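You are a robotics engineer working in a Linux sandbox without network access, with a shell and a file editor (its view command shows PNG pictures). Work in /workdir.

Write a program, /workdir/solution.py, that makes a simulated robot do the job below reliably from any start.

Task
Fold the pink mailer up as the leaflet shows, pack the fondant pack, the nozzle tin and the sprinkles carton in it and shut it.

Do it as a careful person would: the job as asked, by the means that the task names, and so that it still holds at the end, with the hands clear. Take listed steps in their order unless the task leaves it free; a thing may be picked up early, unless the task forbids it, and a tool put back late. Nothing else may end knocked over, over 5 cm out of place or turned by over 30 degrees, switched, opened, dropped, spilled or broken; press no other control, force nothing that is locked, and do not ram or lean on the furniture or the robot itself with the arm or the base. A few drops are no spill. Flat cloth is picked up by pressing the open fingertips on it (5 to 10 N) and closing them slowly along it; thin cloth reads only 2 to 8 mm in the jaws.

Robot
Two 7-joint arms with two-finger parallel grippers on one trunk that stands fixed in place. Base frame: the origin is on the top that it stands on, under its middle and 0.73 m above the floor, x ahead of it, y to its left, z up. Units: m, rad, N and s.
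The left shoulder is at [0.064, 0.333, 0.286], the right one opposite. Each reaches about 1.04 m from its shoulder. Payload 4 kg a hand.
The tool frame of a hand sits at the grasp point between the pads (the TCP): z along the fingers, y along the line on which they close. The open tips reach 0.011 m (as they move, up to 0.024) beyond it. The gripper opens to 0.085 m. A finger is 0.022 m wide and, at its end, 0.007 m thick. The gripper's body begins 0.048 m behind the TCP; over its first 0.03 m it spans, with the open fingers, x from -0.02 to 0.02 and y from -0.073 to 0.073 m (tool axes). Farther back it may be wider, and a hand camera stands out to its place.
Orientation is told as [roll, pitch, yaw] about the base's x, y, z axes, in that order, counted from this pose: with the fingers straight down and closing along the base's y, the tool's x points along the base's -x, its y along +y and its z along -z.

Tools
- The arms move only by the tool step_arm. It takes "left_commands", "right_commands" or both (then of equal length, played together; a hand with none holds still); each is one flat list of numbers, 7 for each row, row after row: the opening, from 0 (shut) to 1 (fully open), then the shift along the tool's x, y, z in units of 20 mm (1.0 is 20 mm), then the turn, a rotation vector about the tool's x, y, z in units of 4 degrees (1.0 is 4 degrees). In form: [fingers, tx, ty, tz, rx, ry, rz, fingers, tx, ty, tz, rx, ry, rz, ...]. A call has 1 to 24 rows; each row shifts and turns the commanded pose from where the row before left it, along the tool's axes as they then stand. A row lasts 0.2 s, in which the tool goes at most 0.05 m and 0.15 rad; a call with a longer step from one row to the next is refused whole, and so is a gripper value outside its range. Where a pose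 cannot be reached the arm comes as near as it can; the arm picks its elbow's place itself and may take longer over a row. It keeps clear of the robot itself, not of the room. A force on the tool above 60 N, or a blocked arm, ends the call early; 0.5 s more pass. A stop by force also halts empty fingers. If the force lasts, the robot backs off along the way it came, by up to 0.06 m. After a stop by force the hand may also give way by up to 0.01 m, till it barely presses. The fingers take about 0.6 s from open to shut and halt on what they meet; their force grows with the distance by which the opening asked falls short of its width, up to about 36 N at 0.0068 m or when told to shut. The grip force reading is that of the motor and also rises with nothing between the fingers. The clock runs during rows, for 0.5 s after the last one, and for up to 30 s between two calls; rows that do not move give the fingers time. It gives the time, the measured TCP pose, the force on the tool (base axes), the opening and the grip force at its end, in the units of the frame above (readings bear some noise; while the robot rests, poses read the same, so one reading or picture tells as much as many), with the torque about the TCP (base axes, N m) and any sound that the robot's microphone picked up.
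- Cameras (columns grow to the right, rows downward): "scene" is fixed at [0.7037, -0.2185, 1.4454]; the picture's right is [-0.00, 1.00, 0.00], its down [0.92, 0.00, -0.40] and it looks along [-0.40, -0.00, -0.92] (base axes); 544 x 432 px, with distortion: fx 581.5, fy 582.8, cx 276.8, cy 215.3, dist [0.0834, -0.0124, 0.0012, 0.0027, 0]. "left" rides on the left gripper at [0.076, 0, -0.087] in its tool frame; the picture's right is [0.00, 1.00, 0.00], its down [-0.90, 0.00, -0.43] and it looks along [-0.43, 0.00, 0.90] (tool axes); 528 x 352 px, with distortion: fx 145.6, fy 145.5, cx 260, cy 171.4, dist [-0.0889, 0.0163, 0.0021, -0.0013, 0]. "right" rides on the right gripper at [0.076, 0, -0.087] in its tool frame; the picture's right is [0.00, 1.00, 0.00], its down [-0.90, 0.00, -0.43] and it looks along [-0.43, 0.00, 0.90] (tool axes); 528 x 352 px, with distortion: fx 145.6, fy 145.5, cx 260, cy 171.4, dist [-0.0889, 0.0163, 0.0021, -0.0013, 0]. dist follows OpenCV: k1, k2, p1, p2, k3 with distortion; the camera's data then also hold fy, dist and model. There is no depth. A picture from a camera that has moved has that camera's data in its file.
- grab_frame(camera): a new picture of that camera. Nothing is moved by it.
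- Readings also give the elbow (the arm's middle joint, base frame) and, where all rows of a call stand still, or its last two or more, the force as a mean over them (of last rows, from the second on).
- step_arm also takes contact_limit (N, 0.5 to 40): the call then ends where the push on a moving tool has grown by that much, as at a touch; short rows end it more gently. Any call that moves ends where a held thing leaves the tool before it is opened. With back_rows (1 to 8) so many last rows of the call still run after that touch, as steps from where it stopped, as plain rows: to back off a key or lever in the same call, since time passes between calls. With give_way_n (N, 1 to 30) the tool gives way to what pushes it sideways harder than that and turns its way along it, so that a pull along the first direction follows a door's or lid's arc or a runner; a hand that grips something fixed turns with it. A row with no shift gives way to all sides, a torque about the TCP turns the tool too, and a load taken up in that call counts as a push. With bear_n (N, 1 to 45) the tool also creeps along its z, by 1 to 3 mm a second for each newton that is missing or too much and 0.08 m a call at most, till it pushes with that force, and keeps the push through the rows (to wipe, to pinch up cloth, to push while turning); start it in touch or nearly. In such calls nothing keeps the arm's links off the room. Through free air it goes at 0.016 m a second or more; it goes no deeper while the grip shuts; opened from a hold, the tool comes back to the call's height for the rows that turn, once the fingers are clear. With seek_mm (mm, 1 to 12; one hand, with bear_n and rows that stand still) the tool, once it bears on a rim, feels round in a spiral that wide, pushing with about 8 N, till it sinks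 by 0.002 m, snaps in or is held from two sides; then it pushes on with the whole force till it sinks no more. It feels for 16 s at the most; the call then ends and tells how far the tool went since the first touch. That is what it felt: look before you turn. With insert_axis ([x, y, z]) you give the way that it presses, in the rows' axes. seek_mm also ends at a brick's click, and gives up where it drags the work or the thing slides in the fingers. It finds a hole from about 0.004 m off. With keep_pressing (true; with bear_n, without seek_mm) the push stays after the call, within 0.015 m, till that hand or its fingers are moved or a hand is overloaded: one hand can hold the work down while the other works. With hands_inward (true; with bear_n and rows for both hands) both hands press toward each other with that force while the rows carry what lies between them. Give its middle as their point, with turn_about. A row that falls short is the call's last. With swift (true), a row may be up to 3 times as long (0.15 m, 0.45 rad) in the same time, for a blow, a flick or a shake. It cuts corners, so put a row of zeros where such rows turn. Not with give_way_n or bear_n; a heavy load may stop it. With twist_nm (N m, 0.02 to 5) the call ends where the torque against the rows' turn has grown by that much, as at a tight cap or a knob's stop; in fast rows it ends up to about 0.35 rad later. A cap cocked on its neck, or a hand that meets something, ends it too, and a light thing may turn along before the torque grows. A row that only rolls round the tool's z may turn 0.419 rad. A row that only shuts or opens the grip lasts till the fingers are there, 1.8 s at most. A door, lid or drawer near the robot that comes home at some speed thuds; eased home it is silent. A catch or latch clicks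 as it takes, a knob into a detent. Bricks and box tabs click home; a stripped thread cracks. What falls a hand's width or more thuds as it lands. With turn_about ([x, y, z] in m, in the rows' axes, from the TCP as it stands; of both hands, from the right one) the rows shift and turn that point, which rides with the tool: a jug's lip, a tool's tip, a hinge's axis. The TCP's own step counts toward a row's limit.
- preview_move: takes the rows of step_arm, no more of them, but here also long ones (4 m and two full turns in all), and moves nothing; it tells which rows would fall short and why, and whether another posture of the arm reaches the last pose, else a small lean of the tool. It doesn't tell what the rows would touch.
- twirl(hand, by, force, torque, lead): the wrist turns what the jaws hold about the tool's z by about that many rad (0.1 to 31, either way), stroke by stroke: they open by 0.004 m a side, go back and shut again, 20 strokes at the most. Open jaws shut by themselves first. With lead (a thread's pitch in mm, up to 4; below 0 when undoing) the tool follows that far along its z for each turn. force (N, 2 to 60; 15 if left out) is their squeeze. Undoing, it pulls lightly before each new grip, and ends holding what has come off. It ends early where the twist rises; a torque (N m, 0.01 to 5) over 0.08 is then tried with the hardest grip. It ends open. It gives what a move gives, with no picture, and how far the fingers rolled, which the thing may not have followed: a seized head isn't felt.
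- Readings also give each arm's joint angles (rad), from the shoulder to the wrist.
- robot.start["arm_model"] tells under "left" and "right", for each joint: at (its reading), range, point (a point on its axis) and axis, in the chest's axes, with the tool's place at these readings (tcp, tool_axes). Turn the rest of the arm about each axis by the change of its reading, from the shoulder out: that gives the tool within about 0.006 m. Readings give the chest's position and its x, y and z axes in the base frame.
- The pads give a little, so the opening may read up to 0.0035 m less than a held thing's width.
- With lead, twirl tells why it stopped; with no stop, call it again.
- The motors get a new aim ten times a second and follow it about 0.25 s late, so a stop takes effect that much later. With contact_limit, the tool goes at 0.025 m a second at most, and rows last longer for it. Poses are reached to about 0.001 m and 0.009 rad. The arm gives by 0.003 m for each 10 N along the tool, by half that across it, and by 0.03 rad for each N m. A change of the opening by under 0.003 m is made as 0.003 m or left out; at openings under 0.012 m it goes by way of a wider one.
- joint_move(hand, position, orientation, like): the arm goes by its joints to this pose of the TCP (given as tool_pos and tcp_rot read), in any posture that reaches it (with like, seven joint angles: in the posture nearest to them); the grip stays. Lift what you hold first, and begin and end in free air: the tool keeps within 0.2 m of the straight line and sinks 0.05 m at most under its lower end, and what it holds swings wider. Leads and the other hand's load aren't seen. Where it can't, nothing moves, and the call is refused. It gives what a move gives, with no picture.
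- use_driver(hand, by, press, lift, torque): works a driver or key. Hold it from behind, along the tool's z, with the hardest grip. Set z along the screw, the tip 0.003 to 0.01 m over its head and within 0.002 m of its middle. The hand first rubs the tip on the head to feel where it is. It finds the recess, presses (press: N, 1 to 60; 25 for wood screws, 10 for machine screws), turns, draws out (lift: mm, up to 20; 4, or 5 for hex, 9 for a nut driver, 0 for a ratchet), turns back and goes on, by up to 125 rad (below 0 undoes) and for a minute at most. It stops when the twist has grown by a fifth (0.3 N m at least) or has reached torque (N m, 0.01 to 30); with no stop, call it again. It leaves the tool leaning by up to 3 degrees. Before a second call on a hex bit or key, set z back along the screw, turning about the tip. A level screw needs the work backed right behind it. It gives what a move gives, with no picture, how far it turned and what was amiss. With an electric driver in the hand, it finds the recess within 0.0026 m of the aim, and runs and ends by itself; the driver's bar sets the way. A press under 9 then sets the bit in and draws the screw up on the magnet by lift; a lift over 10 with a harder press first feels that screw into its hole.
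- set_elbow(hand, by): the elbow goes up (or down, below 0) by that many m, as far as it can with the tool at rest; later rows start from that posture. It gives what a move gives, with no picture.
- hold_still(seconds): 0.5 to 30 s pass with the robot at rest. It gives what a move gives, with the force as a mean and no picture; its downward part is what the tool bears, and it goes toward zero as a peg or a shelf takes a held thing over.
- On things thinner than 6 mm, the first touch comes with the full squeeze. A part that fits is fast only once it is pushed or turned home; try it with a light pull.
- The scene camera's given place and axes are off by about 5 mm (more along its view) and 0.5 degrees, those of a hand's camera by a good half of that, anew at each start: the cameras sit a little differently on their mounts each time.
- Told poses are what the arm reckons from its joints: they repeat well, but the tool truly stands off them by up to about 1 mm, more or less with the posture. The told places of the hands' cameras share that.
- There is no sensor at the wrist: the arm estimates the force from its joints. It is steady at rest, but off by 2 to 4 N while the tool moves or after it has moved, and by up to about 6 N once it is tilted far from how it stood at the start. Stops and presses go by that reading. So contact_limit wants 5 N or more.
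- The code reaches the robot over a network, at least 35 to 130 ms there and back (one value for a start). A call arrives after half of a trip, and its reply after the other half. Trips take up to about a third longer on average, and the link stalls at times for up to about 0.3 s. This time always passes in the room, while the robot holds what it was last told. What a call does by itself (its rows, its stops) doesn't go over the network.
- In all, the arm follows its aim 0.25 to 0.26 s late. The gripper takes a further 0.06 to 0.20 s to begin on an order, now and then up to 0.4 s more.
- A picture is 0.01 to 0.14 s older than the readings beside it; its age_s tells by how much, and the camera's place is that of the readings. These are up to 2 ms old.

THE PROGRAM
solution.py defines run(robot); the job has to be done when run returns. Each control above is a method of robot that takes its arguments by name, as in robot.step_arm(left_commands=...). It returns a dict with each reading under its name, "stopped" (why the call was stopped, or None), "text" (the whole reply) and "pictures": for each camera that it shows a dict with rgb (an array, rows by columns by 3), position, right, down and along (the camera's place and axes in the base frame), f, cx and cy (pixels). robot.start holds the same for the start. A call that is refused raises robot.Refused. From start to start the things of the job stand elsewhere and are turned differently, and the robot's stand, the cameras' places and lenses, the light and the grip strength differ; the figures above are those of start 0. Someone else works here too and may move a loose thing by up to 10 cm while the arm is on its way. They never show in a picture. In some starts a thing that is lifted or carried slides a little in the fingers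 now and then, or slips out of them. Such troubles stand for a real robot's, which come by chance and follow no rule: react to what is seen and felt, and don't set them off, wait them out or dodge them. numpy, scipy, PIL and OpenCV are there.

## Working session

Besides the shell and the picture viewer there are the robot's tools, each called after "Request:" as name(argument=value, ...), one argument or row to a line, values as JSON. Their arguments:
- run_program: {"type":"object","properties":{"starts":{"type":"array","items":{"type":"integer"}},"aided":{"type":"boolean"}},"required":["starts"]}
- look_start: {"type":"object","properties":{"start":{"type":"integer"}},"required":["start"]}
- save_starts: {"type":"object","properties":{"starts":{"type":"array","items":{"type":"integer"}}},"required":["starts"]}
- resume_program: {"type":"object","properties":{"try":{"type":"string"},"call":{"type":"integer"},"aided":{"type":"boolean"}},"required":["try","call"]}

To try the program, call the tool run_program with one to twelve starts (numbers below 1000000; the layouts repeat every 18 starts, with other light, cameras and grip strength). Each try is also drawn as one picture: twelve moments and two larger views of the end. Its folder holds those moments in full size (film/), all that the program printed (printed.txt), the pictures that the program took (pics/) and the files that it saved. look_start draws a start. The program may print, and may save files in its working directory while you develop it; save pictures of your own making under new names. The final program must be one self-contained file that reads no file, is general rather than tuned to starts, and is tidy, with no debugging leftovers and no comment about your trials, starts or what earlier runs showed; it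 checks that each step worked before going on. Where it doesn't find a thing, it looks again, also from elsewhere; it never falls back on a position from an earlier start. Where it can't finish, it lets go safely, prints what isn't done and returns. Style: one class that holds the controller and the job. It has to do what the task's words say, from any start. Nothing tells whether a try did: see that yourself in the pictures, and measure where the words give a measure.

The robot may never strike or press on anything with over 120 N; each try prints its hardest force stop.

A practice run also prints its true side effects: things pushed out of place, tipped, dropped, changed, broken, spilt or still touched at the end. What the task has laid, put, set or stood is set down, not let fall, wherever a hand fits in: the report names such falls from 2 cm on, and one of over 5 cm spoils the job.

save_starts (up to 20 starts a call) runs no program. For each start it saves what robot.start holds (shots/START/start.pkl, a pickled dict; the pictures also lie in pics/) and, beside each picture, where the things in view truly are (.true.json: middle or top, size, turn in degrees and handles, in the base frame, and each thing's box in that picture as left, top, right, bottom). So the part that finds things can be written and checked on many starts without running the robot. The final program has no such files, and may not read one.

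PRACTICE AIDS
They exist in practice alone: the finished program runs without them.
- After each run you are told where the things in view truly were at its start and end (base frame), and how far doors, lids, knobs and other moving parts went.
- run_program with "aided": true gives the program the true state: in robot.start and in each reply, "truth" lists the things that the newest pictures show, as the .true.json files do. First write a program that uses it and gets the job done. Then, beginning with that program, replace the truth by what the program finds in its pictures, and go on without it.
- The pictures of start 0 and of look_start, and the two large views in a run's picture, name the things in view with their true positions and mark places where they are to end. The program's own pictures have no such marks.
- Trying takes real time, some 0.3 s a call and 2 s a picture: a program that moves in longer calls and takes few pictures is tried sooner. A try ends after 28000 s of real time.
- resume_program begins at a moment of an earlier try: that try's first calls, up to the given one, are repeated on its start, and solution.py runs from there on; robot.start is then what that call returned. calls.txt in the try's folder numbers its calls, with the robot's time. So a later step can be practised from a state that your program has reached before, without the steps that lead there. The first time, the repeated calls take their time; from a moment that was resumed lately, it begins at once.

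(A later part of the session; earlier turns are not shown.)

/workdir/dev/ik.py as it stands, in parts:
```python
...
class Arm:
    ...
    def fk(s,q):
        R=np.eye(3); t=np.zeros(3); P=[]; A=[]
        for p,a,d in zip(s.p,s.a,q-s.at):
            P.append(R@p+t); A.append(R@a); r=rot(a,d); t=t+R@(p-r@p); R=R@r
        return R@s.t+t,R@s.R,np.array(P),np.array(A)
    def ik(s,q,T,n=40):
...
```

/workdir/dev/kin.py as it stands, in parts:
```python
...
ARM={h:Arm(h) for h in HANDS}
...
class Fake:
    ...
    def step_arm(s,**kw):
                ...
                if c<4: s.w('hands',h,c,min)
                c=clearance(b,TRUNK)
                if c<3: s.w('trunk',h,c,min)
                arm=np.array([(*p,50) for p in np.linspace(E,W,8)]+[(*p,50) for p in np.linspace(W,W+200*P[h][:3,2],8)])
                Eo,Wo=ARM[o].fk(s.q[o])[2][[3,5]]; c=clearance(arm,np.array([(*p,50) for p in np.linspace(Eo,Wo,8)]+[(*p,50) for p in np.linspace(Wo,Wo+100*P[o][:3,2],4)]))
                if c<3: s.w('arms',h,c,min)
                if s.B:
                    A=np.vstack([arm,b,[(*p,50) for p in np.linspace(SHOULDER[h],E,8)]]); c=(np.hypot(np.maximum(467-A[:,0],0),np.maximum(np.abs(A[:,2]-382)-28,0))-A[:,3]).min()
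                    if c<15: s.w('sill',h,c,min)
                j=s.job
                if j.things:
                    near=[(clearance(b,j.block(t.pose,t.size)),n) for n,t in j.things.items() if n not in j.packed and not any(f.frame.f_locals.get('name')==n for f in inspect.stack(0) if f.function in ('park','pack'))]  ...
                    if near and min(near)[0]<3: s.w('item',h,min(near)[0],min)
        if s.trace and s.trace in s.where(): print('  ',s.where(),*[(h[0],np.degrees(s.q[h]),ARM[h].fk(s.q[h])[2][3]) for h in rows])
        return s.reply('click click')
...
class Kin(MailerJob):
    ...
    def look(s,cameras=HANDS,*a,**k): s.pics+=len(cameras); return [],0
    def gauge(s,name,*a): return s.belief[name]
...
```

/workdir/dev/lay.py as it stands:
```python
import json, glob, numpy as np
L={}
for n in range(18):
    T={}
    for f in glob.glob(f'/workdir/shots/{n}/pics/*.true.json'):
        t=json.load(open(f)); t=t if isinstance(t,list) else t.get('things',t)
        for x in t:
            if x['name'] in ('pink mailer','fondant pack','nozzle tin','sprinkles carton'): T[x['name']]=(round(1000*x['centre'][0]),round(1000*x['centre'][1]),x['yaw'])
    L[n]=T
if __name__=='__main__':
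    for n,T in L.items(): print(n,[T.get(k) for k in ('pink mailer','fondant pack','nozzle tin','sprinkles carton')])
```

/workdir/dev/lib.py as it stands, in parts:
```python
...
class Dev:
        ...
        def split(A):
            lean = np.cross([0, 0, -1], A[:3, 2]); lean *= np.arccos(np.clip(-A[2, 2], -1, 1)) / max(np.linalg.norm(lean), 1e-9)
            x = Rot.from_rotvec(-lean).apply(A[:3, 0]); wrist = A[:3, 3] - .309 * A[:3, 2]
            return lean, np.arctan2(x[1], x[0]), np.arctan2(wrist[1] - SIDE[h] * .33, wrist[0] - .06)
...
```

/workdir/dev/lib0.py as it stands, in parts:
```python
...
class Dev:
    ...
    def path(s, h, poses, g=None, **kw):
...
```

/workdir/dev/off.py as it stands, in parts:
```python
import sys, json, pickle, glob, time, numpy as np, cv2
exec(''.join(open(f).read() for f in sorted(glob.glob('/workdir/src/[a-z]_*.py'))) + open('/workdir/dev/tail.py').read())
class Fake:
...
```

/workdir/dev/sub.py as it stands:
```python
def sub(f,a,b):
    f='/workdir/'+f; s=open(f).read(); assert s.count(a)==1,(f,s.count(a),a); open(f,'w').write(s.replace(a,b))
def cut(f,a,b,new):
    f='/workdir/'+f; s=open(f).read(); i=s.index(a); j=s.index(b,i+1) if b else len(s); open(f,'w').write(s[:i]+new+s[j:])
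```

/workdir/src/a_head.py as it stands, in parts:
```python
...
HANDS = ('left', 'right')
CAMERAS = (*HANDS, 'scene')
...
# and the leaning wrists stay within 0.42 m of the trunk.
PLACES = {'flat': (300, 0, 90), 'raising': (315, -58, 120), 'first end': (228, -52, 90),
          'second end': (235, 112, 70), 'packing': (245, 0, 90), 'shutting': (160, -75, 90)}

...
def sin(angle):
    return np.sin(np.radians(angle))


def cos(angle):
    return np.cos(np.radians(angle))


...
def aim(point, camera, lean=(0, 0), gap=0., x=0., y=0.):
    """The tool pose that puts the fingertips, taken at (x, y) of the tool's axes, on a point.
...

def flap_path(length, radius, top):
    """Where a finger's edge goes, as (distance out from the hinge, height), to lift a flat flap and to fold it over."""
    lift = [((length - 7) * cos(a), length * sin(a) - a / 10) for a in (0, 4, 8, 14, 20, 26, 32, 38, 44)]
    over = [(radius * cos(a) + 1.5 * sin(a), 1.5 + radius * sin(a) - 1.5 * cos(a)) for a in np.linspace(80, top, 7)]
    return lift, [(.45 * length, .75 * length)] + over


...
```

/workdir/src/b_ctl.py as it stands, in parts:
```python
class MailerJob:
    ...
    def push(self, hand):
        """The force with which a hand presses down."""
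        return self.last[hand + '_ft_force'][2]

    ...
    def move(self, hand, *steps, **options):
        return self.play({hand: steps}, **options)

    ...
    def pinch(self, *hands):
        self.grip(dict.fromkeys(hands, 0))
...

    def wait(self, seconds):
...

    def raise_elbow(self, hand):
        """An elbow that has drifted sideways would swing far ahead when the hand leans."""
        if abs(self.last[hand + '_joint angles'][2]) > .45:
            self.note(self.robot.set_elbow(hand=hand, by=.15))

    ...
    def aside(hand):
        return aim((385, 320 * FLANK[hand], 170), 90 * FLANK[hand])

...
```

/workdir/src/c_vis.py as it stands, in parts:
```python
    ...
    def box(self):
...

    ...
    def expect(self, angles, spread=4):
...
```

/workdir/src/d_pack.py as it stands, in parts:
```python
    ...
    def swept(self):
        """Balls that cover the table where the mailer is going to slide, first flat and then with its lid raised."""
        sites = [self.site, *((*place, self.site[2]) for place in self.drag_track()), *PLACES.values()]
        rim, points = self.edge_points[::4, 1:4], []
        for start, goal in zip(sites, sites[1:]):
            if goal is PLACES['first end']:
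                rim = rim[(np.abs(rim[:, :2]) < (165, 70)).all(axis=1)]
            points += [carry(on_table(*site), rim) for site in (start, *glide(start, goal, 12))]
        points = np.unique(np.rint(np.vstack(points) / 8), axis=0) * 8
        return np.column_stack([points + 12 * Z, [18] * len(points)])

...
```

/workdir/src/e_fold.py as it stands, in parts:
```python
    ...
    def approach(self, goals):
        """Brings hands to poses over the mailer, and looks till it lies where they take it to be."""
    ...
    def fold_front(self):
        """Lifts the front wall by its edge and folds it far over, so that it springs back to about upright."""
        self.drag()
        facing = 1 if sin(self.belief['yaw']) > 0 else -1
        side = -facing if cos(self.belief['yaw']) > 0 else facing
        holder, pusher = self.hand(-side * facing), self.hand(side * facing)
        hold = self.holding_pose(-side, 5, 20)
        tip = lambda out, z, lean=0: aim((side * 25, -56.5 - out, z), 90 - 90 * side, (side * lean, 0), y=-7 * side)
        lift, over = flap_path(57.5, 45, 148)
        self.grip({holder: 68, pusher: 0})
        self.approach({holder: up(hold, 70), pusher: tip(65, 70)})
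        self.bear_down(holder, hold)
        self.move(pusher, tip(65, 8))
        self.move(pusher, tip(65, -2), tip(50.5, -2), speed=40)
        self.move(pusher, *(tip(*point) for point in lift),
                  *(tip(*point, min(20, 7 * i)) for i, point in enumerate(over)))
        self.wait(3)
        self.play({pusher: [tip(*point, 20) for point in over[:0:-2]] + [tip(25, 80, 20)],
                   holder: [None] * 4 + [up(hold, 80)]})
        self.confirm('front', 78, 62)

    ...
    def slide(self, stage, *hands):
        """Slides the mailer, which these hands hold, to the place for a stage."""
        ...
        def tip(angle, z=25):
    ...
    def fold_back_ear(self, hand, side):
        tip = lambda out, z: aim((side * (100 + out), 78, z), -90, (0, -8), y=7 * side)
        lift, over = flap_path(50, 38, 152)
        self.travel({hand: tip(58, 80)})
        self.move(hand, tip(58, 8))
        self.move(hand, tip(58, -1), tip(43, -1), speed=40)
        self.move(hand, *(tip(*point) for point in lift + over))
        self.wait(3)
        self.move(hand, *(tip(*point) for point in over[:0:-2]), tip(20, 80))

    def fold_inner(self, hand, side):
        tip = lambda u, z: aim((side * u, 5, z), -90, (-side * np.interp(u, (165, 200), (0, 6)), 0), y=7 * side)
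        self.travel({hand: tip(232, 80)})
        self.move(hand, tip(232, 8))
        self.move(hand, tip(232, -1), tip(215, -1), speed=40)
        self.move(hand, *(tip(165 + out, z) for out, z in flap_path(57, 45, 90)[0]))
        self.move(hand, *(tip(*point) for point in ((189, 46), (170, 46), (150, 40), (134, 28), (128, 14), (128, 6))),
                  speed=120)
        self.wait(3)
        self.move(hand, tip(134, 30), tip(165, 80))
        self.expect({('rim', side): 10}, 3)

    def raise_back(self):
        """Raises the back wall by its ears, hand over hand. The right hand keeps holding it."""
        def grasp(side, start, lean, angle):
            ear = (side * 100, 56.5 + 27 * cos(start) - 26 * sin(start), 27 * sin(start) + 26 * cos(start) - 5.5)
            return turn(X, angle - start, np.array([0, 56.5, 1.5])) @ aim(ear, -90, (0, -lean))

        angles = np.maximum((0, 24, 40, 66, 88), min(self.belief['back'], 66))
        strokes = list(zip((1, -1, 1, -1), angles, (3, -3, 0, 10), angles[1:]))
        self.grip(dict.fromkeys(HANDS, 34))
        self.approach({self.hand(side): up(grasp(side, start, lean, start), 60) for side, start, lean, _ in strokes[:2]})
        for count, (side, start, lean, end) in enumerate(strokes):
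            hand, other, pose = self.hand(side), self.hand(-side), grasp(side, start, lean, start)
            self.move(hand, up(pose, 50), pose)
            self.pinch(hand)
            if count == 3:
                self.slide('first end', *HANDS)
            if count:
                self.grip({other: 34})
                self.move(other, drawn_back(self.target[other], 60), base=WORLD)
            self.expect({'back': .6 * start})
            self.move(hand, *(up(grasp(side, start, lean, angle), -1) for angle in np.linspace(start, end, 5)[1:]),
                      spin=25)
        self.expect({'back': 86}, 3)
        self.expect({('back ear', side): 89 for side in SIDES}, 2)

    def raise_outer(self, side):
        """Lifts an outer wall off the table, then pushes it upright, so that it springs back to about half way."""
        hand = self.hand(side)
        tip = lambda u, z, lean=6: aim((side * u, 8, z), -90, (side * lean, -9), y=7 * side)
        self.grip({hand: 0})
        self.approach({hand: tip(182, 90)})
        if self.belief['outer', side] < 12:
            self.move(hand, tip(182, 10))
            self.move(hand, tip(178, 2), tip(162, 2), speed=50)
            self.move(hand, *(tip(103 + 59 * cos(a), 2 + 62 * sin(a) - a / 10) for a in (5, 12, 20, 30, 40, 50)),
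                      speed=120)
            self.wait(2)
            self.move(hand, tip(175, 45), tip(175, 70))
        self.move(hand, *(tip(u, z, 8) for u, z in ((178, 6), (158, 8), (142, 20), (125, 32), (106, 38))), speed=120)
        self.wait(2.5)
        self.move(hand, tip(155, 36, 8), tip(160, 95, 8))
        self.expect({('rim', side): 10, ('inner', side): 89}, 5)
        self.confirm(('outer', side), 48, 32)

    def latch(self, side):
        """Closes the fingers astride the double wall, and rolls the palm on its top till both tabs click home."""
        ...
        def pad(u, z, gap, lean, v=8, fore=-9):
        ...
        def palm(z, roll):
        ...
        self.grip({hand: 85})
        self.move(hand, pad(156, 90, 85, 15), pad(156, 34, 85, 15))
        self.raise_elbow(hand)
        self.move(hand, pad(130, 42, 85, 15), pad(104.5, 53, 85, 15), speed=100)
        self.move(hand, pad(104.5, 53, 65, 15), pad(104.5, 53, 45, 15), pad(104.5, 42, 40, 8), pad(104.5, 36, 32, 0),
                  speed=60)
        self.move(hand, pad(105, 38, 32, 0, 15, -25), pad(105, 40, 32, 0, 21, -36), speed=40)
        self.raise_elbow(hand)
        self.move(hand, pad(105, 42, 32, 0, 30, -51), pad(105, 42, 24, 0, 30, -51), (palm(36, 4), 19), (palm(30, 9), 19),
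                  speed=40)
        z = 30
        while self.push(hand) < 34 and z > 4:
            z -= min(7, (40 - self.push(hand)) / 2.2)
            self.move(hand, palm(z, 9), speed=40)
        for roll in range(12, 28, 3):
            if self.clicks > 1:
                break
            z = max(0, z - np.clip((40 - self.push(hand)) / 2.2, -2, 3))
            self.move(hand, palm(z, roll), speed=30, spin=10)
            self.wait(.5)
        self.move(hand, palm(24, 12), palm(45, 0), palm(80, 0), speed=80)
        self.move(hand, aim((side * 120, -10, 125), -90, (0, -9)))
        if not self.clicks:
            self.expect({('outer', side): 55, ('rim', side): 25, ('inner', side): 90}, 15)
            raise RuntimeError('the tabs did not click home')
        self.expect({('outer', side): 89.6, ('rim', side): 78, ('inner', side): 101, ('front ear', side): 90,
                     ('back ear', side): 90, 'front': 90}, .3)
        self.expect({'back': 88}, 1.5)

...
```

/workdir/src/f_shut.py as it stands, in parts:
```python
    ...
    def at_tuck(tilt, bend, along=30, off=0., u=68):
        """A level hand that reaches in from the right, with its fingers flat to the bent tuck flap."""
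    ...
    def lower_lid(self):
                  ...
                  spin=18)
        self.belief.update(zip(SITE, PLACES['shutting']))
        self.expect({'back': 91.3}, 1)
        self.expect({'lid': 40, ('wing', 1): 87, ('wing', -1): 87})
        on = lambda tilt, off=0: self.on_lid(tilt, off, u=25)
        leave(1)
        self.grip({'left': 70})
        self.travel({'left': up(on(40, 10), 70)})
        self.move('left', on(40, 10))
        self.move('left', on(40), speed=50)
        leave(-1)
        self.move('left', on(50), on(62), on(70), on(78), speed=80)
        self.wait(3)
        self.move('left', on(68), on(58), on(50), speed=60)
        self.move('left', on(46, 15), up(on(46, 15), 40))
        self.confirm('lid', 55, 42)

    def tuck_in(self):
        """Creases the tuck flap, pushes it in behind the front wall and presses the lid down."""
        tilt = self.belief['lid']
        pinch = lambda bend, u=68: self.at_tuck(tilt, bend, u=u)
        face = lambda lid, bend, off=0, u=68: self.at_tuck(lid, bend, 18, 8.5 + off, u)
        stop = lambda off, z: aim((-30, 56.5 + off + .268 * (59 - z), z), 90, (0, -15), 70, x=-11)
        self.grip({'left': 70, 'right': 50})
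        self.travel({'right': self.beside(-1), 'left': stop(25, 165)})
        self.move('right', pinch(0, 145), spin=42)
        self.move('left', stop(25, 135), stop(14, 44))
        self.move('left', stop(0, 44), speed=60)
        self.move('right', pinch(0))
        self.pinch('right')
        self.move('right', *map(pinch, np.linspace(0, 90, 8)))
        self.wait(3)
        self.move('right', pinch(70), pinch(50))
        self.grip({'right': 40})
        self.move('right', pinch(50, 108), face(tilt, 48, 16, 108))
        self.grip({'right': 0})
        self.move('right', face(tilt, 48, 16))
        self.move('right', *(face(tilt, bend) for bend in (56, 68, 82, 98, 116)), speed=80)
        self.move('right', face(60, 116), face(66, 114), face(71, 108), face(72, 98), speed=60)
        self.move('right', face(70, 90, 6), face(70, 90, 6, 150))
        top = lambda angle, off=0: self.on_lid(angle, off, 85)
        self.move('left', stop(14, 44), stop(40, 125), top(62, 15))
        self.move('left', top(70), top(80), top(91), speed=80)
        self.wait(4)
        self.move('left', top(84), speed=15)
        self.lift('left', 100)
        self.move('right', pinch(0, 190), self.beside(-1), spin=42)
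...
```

```bash
cd /workdir; awk '/STEP 10/{f=1} f' runs/043_start8/log.txt | sed 's/<lower_lid//;s/ 1[0-9][0-9][0-9]//' | cut -c1-200
```

```text
STEP 10 lowering the lid c425 t625
   c426 t626 grip:255 |L [ 325 -137  171] g36 F[ 0 -1  1] |R [-315 -145  173] g36 F[ 0  0 -1] 
   c427 t629 travel:302<approach |L [121  54 183] g36 F[ 1 -1  0] |R [-121   53  184] g36 F[-1 -1 -1] 
 LOOK locate:1440<look<approach lr d0.8 m0.046 cpu0.5 t629 v106 at[241.6  -3.4  89. ] err[-2.4 -0.4 -0.5] back=89/91
 LOOK locate:1440<look<approach lrs d0.6 m0.037 cpu0.2 t629 v107 at[243.9  -3.9  89. ] err[-0.1 -0.9 -0.5]
   c431 t632 lower_lid:1266 |L [124  56 128] g36 F[0 0 1] |R [-124   56  130] g36 F[0 1 0] 
   c432 t634 grip:255<pinch |L [124  56 127] g3 F[1 0 1] |R [-124   56  128] g3 F[0 1 0] 
   c433 t637 lower_lid:1268 |L [ 90  24 126] g3 F[1 0 2] |R [-89  24 127] g3 F[ 0 -3  0] 
   c434 t642 lower_lid:1270 |L [18 73 91] g3 F[ 0 -2  2] |R [-162   68   92] g3 F[0 2 0] 
   c435 t643 grip:255<leave |L [ 90 -13  92] g40 F[ 0 -1  0] 
   c436 t647 leave:1261 |L [151 -40 202] g40 F[ 0 -3 -1] 
   c437 t648 grip:255 |L [151 -40 208] g70 F[ 0 -3  0] 
   c438 t654 travel:302 |L [ 74  -5 202] g70 F[0 0 0] SILLl248 q[ 19  19 -70 117  28  54 -31] 
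   c439 t658 travel:302 |L [ 26  27 197] g70 F[ 0 -2  0] SILLl104 q[ 23  55 -92 101  44  79  58] 
   c440 t659 lower_lid:1279 |L [ 26  27 127] g70 F[-1 -1  0] SILLl68 q[ 24  60 -87 107  51  71  55] 
   c441 t660 lower_lid:1280 |L [ 26  20 121] g70 F[-1 -1  1] SILLl61 q[ 23  61 -86 107  52  71  56] 
   c442 t661 grip:255<leave SILLl62 q[ 23  61 -86 107  52  71  56] |R [-90 -14  93] g40 F[0 2 0] 
   c443 t665 leave:1261 SILLl62 q[ 23  61 -86 107  52  71  56] |R [-150  -40  202] g40 F[ 1  0 -1] 
   c444 t666 lower_lid:1282 |L [25 -7 80] g70 F[-1 -2  3] SILLl31 q[ 22  65 -82 108  57  68  58] |R [-150  -40  202] g40 F[ 1  0 -1] 
   c445 t670 wait:263 SILLl32 q[ 22  65 -82 108  57  68  58] 
   c446 t672 lower_lid:1284 |L [ 25   9 111] g70 F[ 1 -3 -1] SILLl53 q[ 23  62 -85 107  53  71  57] 
   c447 t673 lower_lid:1285 |L [ 25  24 166] g70 F[ 0 -2 -1] SILLl87 q[ 23  57 -90 104  48  75  57] 
 LOOK locate:1440<look<confirm lrs d0.6 m0.010 cpu0.3 t673 v110 at[160.3 -75.3  90. ] err[ 0.3 -0.3 -0. ] lid=55/55 wi+=88/87 ri-=80/78 wi-=88/87
 GAUGE lid 55
STEP 11 tucking the lid in c450 t673
   c451 t675 grip:255<tuck_in SILLl86 q[ 23  57 -90 104  48  76  57] |R [-150  -40  204] g50 F[ 1  0 -1] 
   c452 t678 travel:302<tuck_in |L [-29  64 169] g70 F[ 0 -2 -1] SILLl92 q[ 33  59 -87  96  47  76  56] 
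   c453 t681 tuck_in:1296 SILLl91 q[ 32  59 -87  96  47  75  56] |R [-148  -59  141] g50 F[1 1 1] 
   c454 t682 tuck_in:1297 |L [-29  86  47] g70 F[-1 -2  2] SILLl51 q[ 37  68 -76 104  59  62  49] 
   c455 t683 tuck_in:1298 |L [-30  71  47] g70 F[ 0 -1  0] SILLl44 q[ 35  68 -76 104  59  63  51] 
   c456 t684 tuck_in:1299 SILLl45 q[ 36  68 -76 104  59  63  51] |R [-71 -59 142] g50 F[0 0 1] 
   c457 t686 grip:255<pinch<tuck_in SILLl45 q[ 36  68 -76 104  59  63  51] |R [-68 -58 141] g3 F[0 0 1] 
   c458 t689 tuck_in:1301 |L [-30  72  47] g70 F[0 0 0] SILLl45 q[ 36  68 -76 104  59  63  51] |R [-68 -52  99] g3 F[ 2 -1  3] SILLr3 q[ -29   85   15  138  -58   80 -100] 
   c459 t693 wait:263<tuck_in |L [-30  72  47] g70 F[0 0 0] SILLl45 q[ 36  68 -76 104  59  63  51] SILLr3 q[ -29   85   15  138  -58   80 -100] 
   c460 t695 tuck_in:1303 SILLl45 q[ 36  68 -76 104  59  63  51] |R [-68 -63 116] g3 F[-1  0  1] 
   c461 t696 grip:255<tuck_in SILLl45 q[ 36  68 -76 104  59  63  51] |R [-69 -63 116] g40 F[0 0 1] 
   c462 t697 tuck_in:1305 SILLl45 q[ 36  68 -76 104  59  63  51] |R [-109  -57  144] g40 F[0 1 1] 
   c463 t698 grip:255<tuck_in SILLl45 q[ 36  68 -76 104  59  63  51] |R [-108  -57  144] g0 F[0 1 1] 
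   c464 t699 tuck_in:1307 SILLl45 q[ 36  68 -76 104  59  63  51] |R [-68 -57 145] g0 F[0 0 1] 
   c465 t702 tuck_in:1308 |L [-29  74  48] g70 F[-4  0  1] SILLl45 q[ 36  68 -77 104  59  63  51] |R [-69 -48 108] g0 F[ 6 -1  4] SILLr-3 q[ -25   86   21  140  -57   85 -122] 
   c466 t704 tuck_in:1309 |L [-29  73  48] g70 F[-2  0  1] SILLl45 q[ 36  68 -77 104  59  63  51] |R [-68 -62  78] g0 F[4 1 3] SILLr13 q[ -23   88   19  135  -60   87 -124] 
   c467 t706 tuck_in:1310 |L [-30  71  48] g70 F[0 0 1] SILLl45 q[ 36  68 -76 104  59  63  51] |R [-150  -68   86] g0 F[0 1 2] SILLr6 q[ -32   82   25  127  -48   92 -123] 
   c468 t708 tuck_in:1312 |L [  1  -1 116] g70 F[0 0 0] SILLl51 q[ 25  62 -84 102  53  73  60] SILLr6 q[ -32   82   25  127  -48   92 -123] 
   c469 t709 tuck_in:1313 |L [  0 -19  62] g70 F[-2 -2  2] SILLl19 q[ 24  67 -79 103  59  69  60] SILLr6 q[ -32   82   25  127  -48   92 -123] 
   c470 t714 wait:263<tuck_in |L [  0 -19  62] g70 F[-2 -2  2] SILLl17 q[ 24  67 -79 103  59  69  60] SILLr6 q[ -32   82   25  127  -48   92 -123] 
   c471 t716 tuck_in:1315 |L [  1 -18  72] g70 F[ 1 -1 -1] SILLl24 q[ 24  66 -80 103  58  69  61] SILLr6 q[ -32   82   25  127  -48   92 -123] 
   c472 t717 lift:305<tuck_in |L [  1 -19 173] g70 F[ 0 -2  0] SILLl75 q[ 22  59 -89  96  48  80  64] SILLr6 q[ -32   82   25  127  -48   92 -123] 
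   c473 t722 tuck_in:1317 SILLl74 q[ 23  59 -88  96  48  80  64] |R [-152  -40  195] g0 F[0 0 0] 
   c474 t723 tuck_in:1317 SILLl74 q[ 23  59 -88  96  48  80  64] |R [-150  -40  200] g0 F[ 0 -1  0] 
   c475 t728 travel:302<rest<tuck_in |L [ 238 -145  175] g70 F[ 0 -2  1] SILLl81 q[-22  13 -66 125  19  47 -38] |R [-208 -151  183] g0 F[ 0 -1  0] 
   c476 t732 travel:302<rest<tuck_in |L [ 396 -224  177] g70 F[ 0 -2  1] |R [-246 -225  171] g0 F[-1  1 -1] 
   c477 t735 rest:316<tuck_in |L [ 396 -224  177] g70 F[ 0 -2  1] 
   c478 t737 rest:316<tuck_in |R [-246 -225  170] g0 F[-1 -1  0] 
 LOOK locate:1440<look<confirm lrs d0.8 m0.015 cpu0.3 t737 v113 at[161.  -76.2  89.6] err[ 1.  -0.2  0.1] lid=90/88 tuck=90/89 in+=107/101 wi+=89/87 wi-=89/87
 GAUGE lid 88
END t737 v114 at[161.  -76.2  89.6] err[ 1.  -0.2  0.1]OLD
```

```bash
cd /workdir/dev; cat > /tmp/e.py <<'EOF'
import sys; sys.path.insert(0,'/workdir/dev')
from sub import *
sub('src/a_head.py',"""'raising': (315, -58, 120), 'first end': (228, -52, 90),
          'second end'""","""'raising': (315, -58, 120), 'raised': (235, -70, 90), 'first end': (200, -78, 90),
          'second end'""")
sub('src/a_head.py',"'shutting': (160, -75, 90)","'shutting': (160, -90, 90)")
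sub('src/a_head.py',"""def flap_path(length, radius, top):
    \"\"\"Where a finger's edge goes, as (distance out from the hinge, height), to lift a flat flap and to fold it over.\"\"\"
    lift = [((length - 7) * cos(a), length * sin(a) - a / 10) for a in (0, 4, 8, 14, 20, 26, 32, 38, 44)]
""","""def flap_path(length, radius, top, squeeze=10):
    \"\"\"Where a finger's edge goes, as (distance out from the hinge, height), to lift a flat flap and to fold it over.

    The finger aims inside the flap's edge by `squeeze`, so that the flap rises with it by friction.
    \"\"\"
    lift = [((length - squeeze) * cos(a), length * sin(a) - a / 10) for a in (0, 4, 8, 14, 20, 26, 32, 38, 44)]
""")
sub('src/e_fold.py',"flap_path(57.5, 45, 148)","flap_path(57.5, 45, 148, 13)")
sub('src/e_fold.py',"tip(65, -2), tip(50.5, -2)","tip(65, -2), tip(47, -2)")
sub('src/e_fold.py',"tip(58, -1), tip(43, -1)","tip(58, -1), tip(41, -1)")
sub('src/e_fold.py',"tip(232, -1), tip(215, -1)","tip(232, -1), tip(213, -1)")
sub('src/e_fold.py',"self.slide('first end', *HANDS)","self.slide('raised', *HANDS)")
sub('src/e_fold.py',"""                      spin=25)
        self.expect({'back': 86}, 3)
""","""                      spin=25)
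        self.slide('first end', 'right')
        self.expect({'back': 86}, 3)
""")
sub('src/d_pack.py',"PLACES['first end']:","PLACES['raised']:")
cut('src/e_fold.py',"        self.approach({hand: tip(182, 90)})","        self.move(hand, *(tip(u, z, 8)","""        self.approach({hand: tip(182, 90)})
        for squeeze in (14, 18, 22, None):
            if self.belief['outer', side] > 13:
                break
            if squeeze is None:
                raise RuntimeError('the outer wall does not rise with the finger')
            self.move(hand, tip(182, 10))
            self.move(hand, tip(178, 1), tip(169 - squeeze, 1), speed=50)
            self.move(hand, *(tip(103 + (66 - squeeze) * cos(a), 2 + 62 * sin(a) - a / 10) for a in (5, 12, 20, 30, 40, 50)),
                      speed=120)
            self.wait(2)
            self.move(hand, tip(175, 45), tip(182, 90))
            self.expect({('outer', side): 18}, 8)
            self.gauge(('outer', side), self.look(CAMERAS)[0], (0, 6, 12))
""")
cut('src/e_fold.py',"        self.move(hand, pad(105, 42, 32, 0, 30, -51)","        if not self.clicks:","""        self.move(hand, pad(105, 42, 32, 0, 30, -51), pad(105, 42, 24, 0, 30, -51), (palm(36, 4), 19), (palm(30, 10), 19),
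                  speed=40)
        z = 30
        while self.push(hand) < 20 and z > 4:
            z -= 5
            self.move(hand, palm(z, 12), speed=40)
        for roll in range(15, 31, 3):
            self.move(hand, palm(z + (self.push(hand) - 14) / 3, roll), palm(z, roll), speed=30, spin=10)
            for _ in range(3):
                if self.clicks < 2 and self.push(hand) < 41:
                    z = max(-4, z - min(6, (46 - self.push(hand)) / 3))
                    self.move(hand, palm(z, roll), speed=30)
            self.wait(1)
            if self.clicks > 1:
                break
        self.move(hand, palm(24, 12), palm(44, 0), pad(105, 50, 32, 0, 21, -38), pad(105, 75, 32, 0, 8, -20), speed=80)
        self.move(hand, aim((side * 120, -10, 125), -90, (0, -9)))
""")
sub('src/b_ctl.py',"[2]) > .45:","[2]) > .3:")
sub('src/f_shut.py',"""        self.move('left', on(40, 10))
""","""        self.raise_elbow('left')
        self.move('left', on(40, 10))
""")
sub('src/f_shut.py',"""        self.move('left', stop(25, 135), stop(14, 44))
""","""        self.raise_elbow('right')
        self.move('left', stop(25, 135), stop(14, 44))
""")
EOF
python3 /tmp/e.py; python3 kin.py 8 5 2>&1 | tail -40; TR=tuck_in python3 kin.py 5 | grep tuck_in | cut -c1-150
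```

```text
   pick noz at [157. 322.] left angle 180 lean 48 cost 20 for park
   pick spr at [ 91. 226.] left angle 180 lean 32 cost 12 for park
   pick fon at [ 187. -383.] right angle 0 lean 24 cost 8 for pack
   pick noz at [290. 330.] left angle 180 lean 8 cost 0 for pack
   pick spr at [255. 405.] left angle 180 lean 8 cost 0 for pack
The mailer is folded, packed and shut.
8 sim 568s calls 270 pics 89 cpu 11
      fold_back_ear<crease_side hands left 1
      fold_back_ear<crease_side hands right 1
   pick spr at [ 282. -186.] right angle 0 lean 8 cost 0 for park
   pick noz at [ 107. -192.] left angle 180 lean -8 cost 35 for park
   pick fon at [  0. 550.] left angle 180 lean 8 cost 0 for pack
   pick noz at [290. 355.] left angle 0 lean 8 cost 0 for pack
   pick spr at [ 290. -330.] right angle 0 lean 8 cost 0 for pack
The mailer is folded, packed and shut.
5 sim 583s calls 276 pics 93 cpu 10
      fold_front q7 right 172
      slide<place q7 right 171
      let_go<place q7 right 171
      fold_back_ear<crease_side hands left 1
      fold_back_ear<crease_side hands right 1
      let_go<place sill left 12
      tuck_in sill right -3
   tuck_in ('r', array([  -8.,   -8.,  -28.,  130.,   -7.,   64., -107.]), array([  -1., -328.,  702.]))
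   tuck_in ('l', array([ 75.,  29.,  -0.,  94., -16.,  62., 113.]), array([119., 136., 655.]))
   tuck_in ('r', array([-54.,  69.,   3., 131., -36.,  75., -41.]), array([ 287., -652.,  435.]))
   tuck_in ('l', array([ 76.,  40.,  -3., 103., -19.,  43., 117.]), array([131.,  71., 610.]))
   tuck_in ('l', array([ 74.,  40.,  -2., 102., -19.,  43., 119.]), array([139.,  71., 608.]))
   tuck_in ('r', array([-49.,  75.,  -4., 140., -49.,  62., -33.]), array([ 320., -642.,  397.]))
   pinch<tuck_in ('r', array([-49.,  75.,  -4., 140., -49.,  62., -33.]), array([ 320., -642.,  397.]))
   tuck_in ('r', array([ -31.,   84.,   16.,  137.,  -55.,   80., -103.]), array([ 414., -553.,  331.]))
   tuck_in ('r', array([-38.,  79.,   7., 137., -53.,  73., -72.]), array([ 381., -590.,  369.]))
   tuck_in ('r', array([-38.,  79.,   7., 137., -53.,  73., -72.]), array([ 381., -590.,  369.]))
   tuck_in ('r', array([-42.,  72.,  12., 136., -44.,  78., -76.]), array([ 352., -603.,  417.]))
   tuck_in ('r', array([-42.,  72.,  12., 136., -44.,  78., -76.]), array([ 352., -603.,  417.]))
   tuck_in ('r', array([-39.,  74.,   8., 141., -51.,  72., -71.]), array([ 371., -591.,  398.]))
   tuck_in ('r', array([ -27.,   85.,   22.,  138.,  -54.,   85., -124.]), array([ 431., -525.,  323.]))
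   tuck_in ('r', array([ -26.,   87.,   20.,  134.,  -58.,   86., -126.]), array([ 436., -518.,  304.]))
   tuck_in ('r', array([ -34.,   81.,   25.,  125.,  -46.,   92., -125.]), array([ 403., -566.,  346.]))
   tuck_in ('l', array([ 69.,  31.,   1., 101., -15.,  53., 122.]), array([144., 127., 645.]))
   tuck_in ('l', array([ 66.,  38.,   1., 102., -16.,  46., 126.]), array([168.,  97., 620.]))
   tuck_in ('l', array([ 67.,  36.,   1., 102., -16.,  48., 125.]), array([164., 103., 625.]))
   tuck_in ('l', array([ 68.,  27.,   2.,  95., -13.,  63., 121.]), array([139., 153., 659.]))
   tuck_in ('r', array([-16.,  -6., -25., 132., -13.,  64., -96.]), array([  12., -323.,  704.]))
   tuck_in ('r', array([ -12.,   -8.,  -32.,  130.,   -8.,   65., -106.]), array([  -3., -323.,  702.]))
   tuck_in ('l', array([ 74.,   5.,  41., 127.,  -3.,  45., -14.]), array([ 78., 292., 705.])) ('r', array([ -17.,    4.,  -26.,  124.,    2.,   56., 
   tuck_in ('l', array([ 54.,  18.,  66., 119., -20.,  55., -67.]), array([146., 228., 685.])) ('r', array([-18.,  12., -24., 117.,   6.,  52., -99.])
      tuck_in sill right -3
```

```bash
cd /workdir/dev; sed -i "s/'shutting': (160, -90, 90)/'shutting': (142, -105, 90)/" ../src/a_head.py; TR=tuck_in python3 kin.py 5 | grep -v "^   pick" | cut -c1-120 | tail -26; for s in 6 9 10; do python3 kin.py $s | grep -v pick; done
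```

```text
   tuck_in ('r', array([-41.,  79.,  10., 138., -49.,  72., -71.]), array([ 367., -606.,  365.]))
   tuck_in ('r', array([-41.,  79.,  10., 138., -49.,  72., -71.]), array([ 367., -606.,  365.]))
   tuck_in ('r', array([-45.,  72.,  15., 136., -40.,  78., -75.]), array([ 340., -616.,  414.]))
   tuck_in ('r', array([-45.,  72.,  15., 136., -40.,  78., -75.]), array([ 340., -616.,  414.]))
   tuck_in ('r', array([-42.,  75.,  11., 141., -47.,  72., -70.]), array([ 357., -607.,  395.]))
   tuck_in ('r', array([ -29.,   86.,   26.,  139.,  -51.,   85., -121.]), array([ 424., -539.,  311.]))
   tuck_in ('r', array([ -28.,   89.,   23.,  134.,  -54.,   87., -123.]), array([ 430., -530.,  293.]))
   tuck_in ('r', array([ -35.,   83.,   29.,  124.,  -43.,   93., -122.]), array([ 398., -576.,  337.]))
   tuck_in ('l', array([ 72.,  32.,   2.,  99., -16.,  54., 120.]), array([133., 118., 642.]))
   tuck_in ('l', array([ 70.,  38.,   2., 101., -17.,  47., 124.]), array([155.,  88., 617.]))
   tuck_in ('l', array([ 70.,  37.,   2., 100., -17.,  48., 123.]), array([152.,  94., 622.]))
   tuck_in ('l', array([ 71.,  28.,   3.,  94., -14.,  63., 119.]), array([130., 143., 657.]))
   tuck_in ('r', array([-20., -10., -24., 134., -13.,  66., -91.]), array([ -11., -311.,  700.]))
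   tuck_in ('r', array([ -16.,  -13.,  -31.,  133.,   -9.,   66., -100.]), array([ -33., -309.,  696.]))
   tuck_in ('l', array([ 78.,   5.,  43., 127.,  -3.,  45., -16.]), array([ 75., 292., 705.])) ('r', array([-20.,   3., 
   tuck_in ('l', array([ 55.,  18.,  68., 119., -21.,  55., -66.]), array([147., 222., 683.])) ('r', array([-20.,  13., 
The mailer is folded, packed and shut.
5 sim 584s calls 276 pics 93 cpu 11
      fold_front q7 right 172
      slide<place q7 right 171
      let_go<place q7 right 171
      fold_back_ear<crease_side hands left 1
      fold_back_ear<crease_side hands right 1
      let_go<place sill left 12
      tuck_in trunk right -12
      tuck_in sill right 9
The mailer is folded, packed and shut.
6 sim 606s calls 289 pics 94 cpu 14
      park<make_way sill right 4
      fold_back_ear<crease_side hands left 1
      fold_back_ear<crease_side hands right 1
      let_go<place sill left 12
      tuck_in trunk right -12
      tuck_in sill right 6
The mailer is folded, packed and shut.
9 sim 602s calls 281 pics 97 cpu 15
      park<make_way q3 right 133
      park<make_way q7 right 175
      park<make_way SHORT right 35
      park<make_way q6 right 117
      fold_front sill right 11
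      fold_front q7 left 172
      let_go<place sill left 10
      fold_back_ear<crease_side hands left 1
      fold_back_ear<crease_side hands right 1
      tuck_in trunk right -12
The mailer is folded, packed and shut.
10 sim 591s calls 278 pics 93 cpu 12
      park<make_way sill right 4
      fold_back_ear<crease_side hands left 1
      fold_back_ear<crease_side hands right 1
      let_go<place sill left 12
      tuck_in trunk right -12
      tuck_in sill right 4
```

```bash
cd /workdir/dev; sed -i "s/if c<15: s.w('sill'/if c<28: s.w('sill'/" kin.py; for p in "165, -150" "170, -180"; do sed -i "s/'shutting': ([0-9]*, -[0-9]*, 90)/'shutting': ($p, 90)/" ../src/a_head.py; echo $p; python3 kin.py 5 10| grep -v "pick"; done
```

```text
165, -150
The mailer is folded, packed and shut.
5 sim 584s calls 276 pics 93 cpu 17
      drag<fold_front sill right 21
      fold_front q7 right 172
      slide<place q7 right 171
      let_go<place q7 right 171
      fold_front_ear<crease_side sill left 27
      fold_back_ear<crease_side hands left 1
      fold_front_ear<crease_side sill right 27
      fold_back_ear<crease_side hands right 1
      let_go<place sill left 12
      raise_back<first_end sill right 28
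      take_front<place sill right 27
      let_go<place sill right 25
      leave<lower_lid sill left 16
      leave<lower_lid sill right 16
      tuck_in sill right -2
      tuck_in sill left 27
The mailer is folded, packed and shut.
10 sim 589s calls 278 pics 93 cpu 13
      park<make_way sill right 4
      drag<fold_front sill right 23
      fold_front_ear<crease_side sill left 27
      fold_back_ear<crease_side hands left 1
      fold_front_ear<crease_side sill right 27
      fold_back_ear<crease_side hands right 1
      let_go<place sill left 12
      raise_back<first_end sill right 28
      take_front<place sill right 27
      let_go<place sill right 25
      leave<lower_lid sill left 16
      leave<lower_lid sill right 16
      tuck_in sill right -7
      tuck_in sill left 27
170, -180
The mailer is folded, packed and shut.
5 sim 584s calls 276 pics 93 cpu 17
      drag<fold_front sill right 21
      fold_front q7 right 173
      slide<place q7 right 172
      let_go<place q7 right 172
      fold_front_ear<crease_side sill left 27
      fold_back_ear<crease_side hands left 1
      fold_front_ear<crease_side sill right 27
      fold_back_ear<crease_side hands right 1
      let_go<place sill left 12
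      raise_back<first_end sill right 28
      take_front<place sill right 27
      let_go<place sill right 25
      leave<lower_lid sill left 11
      leave<lower_lid sill right 11
      tuck_in sill right -3
      tuck_in sill left 26
The mailer is folded, packed and shut.
10 sim 589s calls 278 pics 93 cpu 18
      park<make_way sill right 4
      drag<fold_front sill right 23
      fold_front_ear<crease_side sill left 27
      fold_back_ear<crease_side hands left 1
      fold_front_ear<crease_side sill right 27
      fold_back_ear<crease_side hands right 1
      let_go<place sill left 12
      raise_back<first_end sill right 28
      take_front<place sill right 27
      let_go<place sill right 25
      leave<lower_lid sill left 11
      leave<lower_lid sill right 11
      tuck_in sill right -6
      tuck_in sill left 26
```

```bash
cd /workdir/dev; sed -i "s/'shutting': ([0-9]*, -[0-9]*, 90)/'shutting': (160, -150, 90)/" ../src/a_head.py; TR=tuck_in python3 kin.py 10 | grep "'r'" | cut -c1-120 | head -14
```

```text
   tuck_in ('r', array([-12., -10., -17., 133.,  -4.,  65., -93.]), array([ -18., -320.,  699.]))
   tuck_in ('r', array([-54.,  67.,  10., 122., -31.,  87., -43.]), array([ 281., -650.,  447.]))
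   tuck_in ('r', array([-50.,  70.,   5., 133., -39.,  75., -37.]), array([ 309., -638.,  428.]))
   pinch<tuck_in ('r', array([-50.,  70.,   5., 133., -39.,  75., -37.]), array([ 309., -638.,  428.]))
   tuck_in ('r', array([ -31.,   82.,   28.,  130.,  -47.,   91., -104.]), array([ 414., -551.,  338.]))
   tuck_in ('r', array([-38.,  76.,  18., 131., -45.,  84., -75.]), array([ 376., -588.,  387.]))
   tuck_in ('r', array([-38.,  76.,  18., 131., -45.,  84., -75.]), array([ 376., -588.,  387.]))
   tuck_in ('r', array([-42.,  70.,  21., 128., -38.,  89., -77.]), array([ 351., -599.,  427.]))
   tuck_in ('r', array([-42.,  70.,  21., 128., -38.,  89., -77.]), array([ 351., -599.,  427.]))
   tuck_in ('r', array([-39.,  72.,  19., 134., -42.,  84., -74.]), array([ 366., -588.,  417.]))
   tuck_in ('r', array([ -26.,   85.,   35.,  132.,  -46.,   96., -123.]), array([ 433., -521.,  321.]))
   tuck_in ('r', array([ -25.,   88.,   32.,  127.,  -50.,   98., -125.]), array([ 439., -513.,  300.]))
   tuck_in ('r', array([ -33.,   83.,   35.,  117.,  -42.,  104., -123.]), array([ 408., -563.,  333.]))
   tuck_in ('r', array([-17.,  -7., -11., 133.,  -8.,  66., -84.]), array([  10., -321.,  704.]))
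```

```bash
cd /workdir/dev; sed -i "s/'shutting': ([0-9]*, -[0-9]*, 90)/'shutting': (160, -90, 90)/" ../src/a_head.py; cat > /tmp/e.py <<'EOF'
import sys; sys.path.insert(0,'/workdir/dev')
from sub import *
sub('src/b_ctl.py',"[2]) > .3:","[2]) > .2:")
sub('src/b_ctl.py',"aim((385, 320","aim((365, 320")
sub('src/f_shut.py',"""        self.move('right', *map(pinch, np.linspace(0, 90, 8)))
""","""        self.move('right', *map(pinch, np.linspace(0, 55, 5)))
        self.raise_elbow('right')
        self.move('right', *map(pinch, (67, 79, 90)))
""")
sub('src/f_shut.py',"""        self.move('right', *(face(tilt, bend) for bend in (56, 68, 82, 98, 116)), speed=80)
""","""        self.move('right', *(face(tilt, bend) for bend in (56, 68, 82)), speed=80)
        self.raise_elbow('right')
        self.move('right', face(tilt, 98), face(tilt, 116), speed=80)
""")
EOF
python3 /tmp/e.py;  TR=tuck_in python3 kin.py 10 | grep "'r'\|sill" | cut -c1-120; TR=make_way python3 kin.py 10 9 | grep "pick\|'r'" | cut -c1-120
```

```text
   tuck_in ('r', array([   0.,   -8.,  -22.,  130.,   -6.,   64., -108.]), array([   2., -336.,  703.]))
   tuck_in ('r', array([-50.,  69.,   8., 131., -38.,  79., -37.]), array([ 310., -635.,  433.]))
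   tuck_in ('r', array([-45.,  75.,   1., 140., -50.,  67., -28.]), array([ 344., -620.,  398.]))
   pinch<tuck_in ('r', array([-45.,  75.,   1., 140., -50.,  67., -28.]), array([ 344., -620.,  398.]))
   tuck_in ('r', array([-33.,  80.,  13., 137., -54.,  78., -73.]), array([ 404., -562.,  360.]))
   tuck_in ('r', array([ -38.,   82.,    9.,  137.,  -53.,   72., -109.]), array([ 386., -591.,  340.]))
   tuck_in ('r', array([-45.,  78.,  -0., 137., -51.,  65., -78.]), array([ 347., -626.,  371.]))
   tuck_in ('r', array([-45.,  78.,  -0., 137., -51.,  65., -78.]), array([ 347., -626.,  371.]))
   tuck_in ('r', array([-49.,  71.,   4., 136., -42.,  72., -82.]), array([ 317., -634.,  422.]))
   tuck_in ('r', array([-49.,  71.,   4., 136., -42.,  72., -82.]), array([ 317., -634.,  422.]))
   tuck_in ('r', array([-46.,  74.,  -0., 141., -50.,  65., -78.]), array([ 336., -627.,  400.]))
   tuck_in ('r', array([ -39.,   79.,    8.,  138.,  -52.,   71., -103.]), array([ 376., -597.,  362.]))
   tuck_in ('r', array([ -33.,   83.,   16.,  138.,  -54.,   78., -129.]), array([ 406., -563.,  337.]))
   tuck_in ('r', array([ -32.,   86.,   13.,  133.,  -56.,   79., -131.]), array([ 413., -557.,  317.]))
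   tuck_in ('r', array([ -39.,   79.,   18.,  125.,  -44.,   86., -131.]), array([ 376., -598.,  361.]))
   tuck_in ('r', array([-28.,  -7., -36., 132., -14.,  65., -94.]), array([  10., -311.,  703.]))
   tuck_in ('r', array([ -25.,   -9.,  -42.,  130.,  -10.,   65., -102.]), array([ -10., -306.,  700.]))
   tuck_in ('l', array([ 74.,   4.,  38., 128.,  -1.,  44., -17.]), array([ 75., 303., 706.])) ('r', array([ -29.,    3.
   tuck_in ('l', array([ 54.,  13.,  63., 122., -14.,  53., -73.]), array([125., 255., 695.])) ('r', array([ -29.,   11.
      park<make_way sill right 10
      drag<fold_front sill right 23
      fold_front_ear<crease_side sill left 27
      fold_front_ear<crease_side sill right 27
      let_go<place sill left 23
      raise_back<first_end sill right 28
      latch<first_end sill left 20
      latch<second_end sill right 24
      leave<lower_lid sill left 21
      leave<lower_lid sill right 21
      tuck_in sill right 10
   pick noz at [ 130. -185.] right angle 180 lean 24 cost 8 for park
   park<make_way ('r', array([  2.,   8.,   0., 121.,  -0.,  51., -92.]), array([ 122., -333.,  702.]))
   pick spr at [ 70. -95.] left angle 180 lean 8 cost 25 for park
   pick fon at [107. 545.] left angle 180 lean 8 cost 0 for pack
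   pick noz at [ 290. -355.] right angle 180 lean 8 cost 0 for pack
   pick spr at [290. 380.] left angle 180 lean 8 cost 0 for pack
   pick spr at [ 372. -106.] right angle 180 lean -16 cost 12 for park
   park<make_way ('r', array([  45.,   79.,  134.,  125.,  128., -117., -175.]), array([366., -52., 363.]))
   pick noz at [  9. -92.] left angle 90 lean 8 cost 55 for park
   pick fon at [ 42. 567.] left angle 0 lean 8 cost 0 for pack
   pick noz at [290. 380.] left angle 0 lean 8 cost 0 for pack
   pick spr at [ 335. -355.] right angle 0 lean 8 cost 0 for pack
```

```bash
cd /workdir/dev; cat > /tmp/e.py <<'EOF'
import sys; sys.path.insert(0,'/workdir/dev')
from sub import *
sub('src/f_shut.py',"""        self.move('right', *map(pinch, np.linspace(0, 55, 5)))
        self.raise_elbow('right')
        self.move('right', *map(pinch, (67, 79, 90)))
""","""        self.move('right', *map(pinch, np.linspace(0, 90, 8)))
""")
sub('src/f_shut.py',"""        self.move('right', *(face(tilt, bend) for bend in (56, 68, 82)), speed=80)
        self.raise_elbow('right')
        self.move('right', face(tilt, 98), face(tilt, 116), speed=80)
""","""        self.move('right', *(face(tilt, bend) for bend in (56, 68, 82, 98, 116)), speed=80)
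""")
sub('src/f_shut.py',"""        self.move('right', pinch(0, 145), spin=42)
        self.raise_elbow('right')
""","""        self.move('right', pinch(0, 145), spin=42)
        for bend in (45, 100):
            self.move('right', pinch(bend, 145), spin=42)
            self.raise_elbow('right')
        self.move('right', pinch(0, 145), spin=42)
""")
EOF
python3 /tmp/e.py;  TR=tuck_in python3 kin.py 10 | grep "'r'\|tuck_in [st]" | cut -c1-120; python3 - <<'EOF'
exec(open('/workdir/dev/kin.py').read().split("if __name__")[0])
r=Fake(True); j=Kin(r); r.job=j; j.belief.update(x=160,y=-90,yaw=90); a=ARM['right']
q0=np.radians([0,-8,-22,130,-6,64,-108.]); P=j.box@j.at_tuck(55,0,u=160)
for like in ([-70,72,-18,125,-25,70,-50],[-75,75,-25,125,-25,60,-55]):
    q1,e=a.ik(np.radians(like),P,200); print(np.degrees(q1),e)
    for s in np.linspace(0,1,9):
        t,R,J,_=a.fk(q0+(q1-q0)*s); print('  ',t+24*R[:,2],J[3])
EOF
```

```text
   tuck_in ('r', array([   0.,   -8.,  -22.,  130.,   -6.,   64., -108.]), array([   2., -336.,  703.]))
   tuck_in ('r', array([-50.,  69.,   8., 131., -38.,  79., -37.]), array([ 310., -635.,  433.]))
   tuck_in ('r', array([-39.,  75.,  20., 129., -43.,  87., -71.]), array([ 373., -590.,  393.]))
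   tuck_in ('r', array([ -43.,   79.,   17.,  128.,  -41.,   82., -125.]), array([ 357., -617.,  367.]))
   tuck_in ('r', array([-81.,  77., -30., 130., -17.,  58., -77.]), array([ 115., -735.,  385.]))
   tuck_in ('r', array([-76.,  85., -35., 139., -23.,  39., -73.]), array([ 154., -739.,  323.]))
   pinch<tuck_in ('r', array([-76.,  85., -35., 139., -23.,  39., -73.]), array([ 154., -739.,  323.]))
   tuck_in ('r', array([ -56.,   83.,   -9.,  136.,  -44.,   54., -126.]), array([ 288., -680.,  338.]))
   tuck_in ('r', array([ -64.,   83.,  -21.,  137.,  -37.,   47., -101.]), array([ 235., -709.,  341.]))
   tuck_in ('r', array([ -64.,   83.,  -21.,  137.,  -37.,   47., -101.]), array([ 235., -709.,  341.]))
   tuck_in ('r', array([ -68.,   74.,  -18.,  135.,  -32.,   57., -104.]), array([ 207., -706.,  403.]))
   tuck_in ('r', array([ -68.,   74.,  -18.,  135.,  -32.,   57., -104.]), array([ 207., -706.,  403.]))
   tuck_in ('r', array([ -66.,   79.,  -22.,  140.,  -38.,   47., -100.]), array([ 225., -708.,  370.]))
   tuck_in ('r', array([ -50.,   81.,   -2.,  138.,  -48.,   60., -145.]), array([ 322., -653.,  349.]))
   tuck_in ('r', array([ -49.,   85.,   -3.,  133.,  -49.,   61., -145.]), array([ 331., -650.,  325.]))
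   tuck_in ('r', array([ -55.,   77.,    1.,  124.,  -37.,   73., -147.]), array([ 291., -670.,  378.]))
   tuck_in ('r', array([-67., -15., -63., 131., -21.,  69., -78.]), array([   6., -227.,  690.]))
   tuck_in ('r', array([-62., -24., -61., 130., -21.,  72., -77.]), array([ -29., -181.,  669.]))
   tuck_in ('l', array([ 74.,   4.,  38., 128.,  -1.,  44., -17.]), array([ 75., 303., 706.])) ('r', array([-100.,  -15.
   tuck_in ('l', array([ 54.,  13.,  63., 122., -14.,  53., -73.]), array([125., 255., 695.])) ('r', array([-123.,  -21.
[-69.  70. -13. 128. -27.  69. -58.] 0.002181034398882335
   [ 206. -240.  202.] [  -1. -336.  702.]
   [ 200. -250.  181.] [  70. -337.  707.]
   [ 193. -255.  165.] [ 136. -360.  699.]
   [ 188. -257.  153.] [ 193. -400.  679.]
   [ 186. -255.  145.] [ 235. -456.  648.]
   [ 188. -252.  140.] [ 257. -520.  606.]
   [ 194. -249.  138.] [ 258. -586.  555.]
   [ 205. -248.  138.] [ 238. -648.  496.]
   [ 219. -250.  139.] [ 200. -700.  431.]
[-73.  72. -19. 128. -24.  66. -64.] 0.09490655020635286
   [ 206. -240.  202.] [  -1. -336.  702.]
   [ 202. -251.  180.] [  71. -338.  707.]
   [ 196. -258.  163.] [ 138. -362.  698.]
   [ 190. -261.  149.] [ 194. -407.  677.]
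   [ 187. -260.  140.] [ 233. -466.  645.]
   [ 188. -256.  135.] [ 250. -534.  602.]
   [ 193. -252.  133.] [ 243. -603.  549.]
   [ 204. -249.  135.] [ 215. -665.  488.]
   [ 219. -250.  140.] [ 168. -714.  421.]
```

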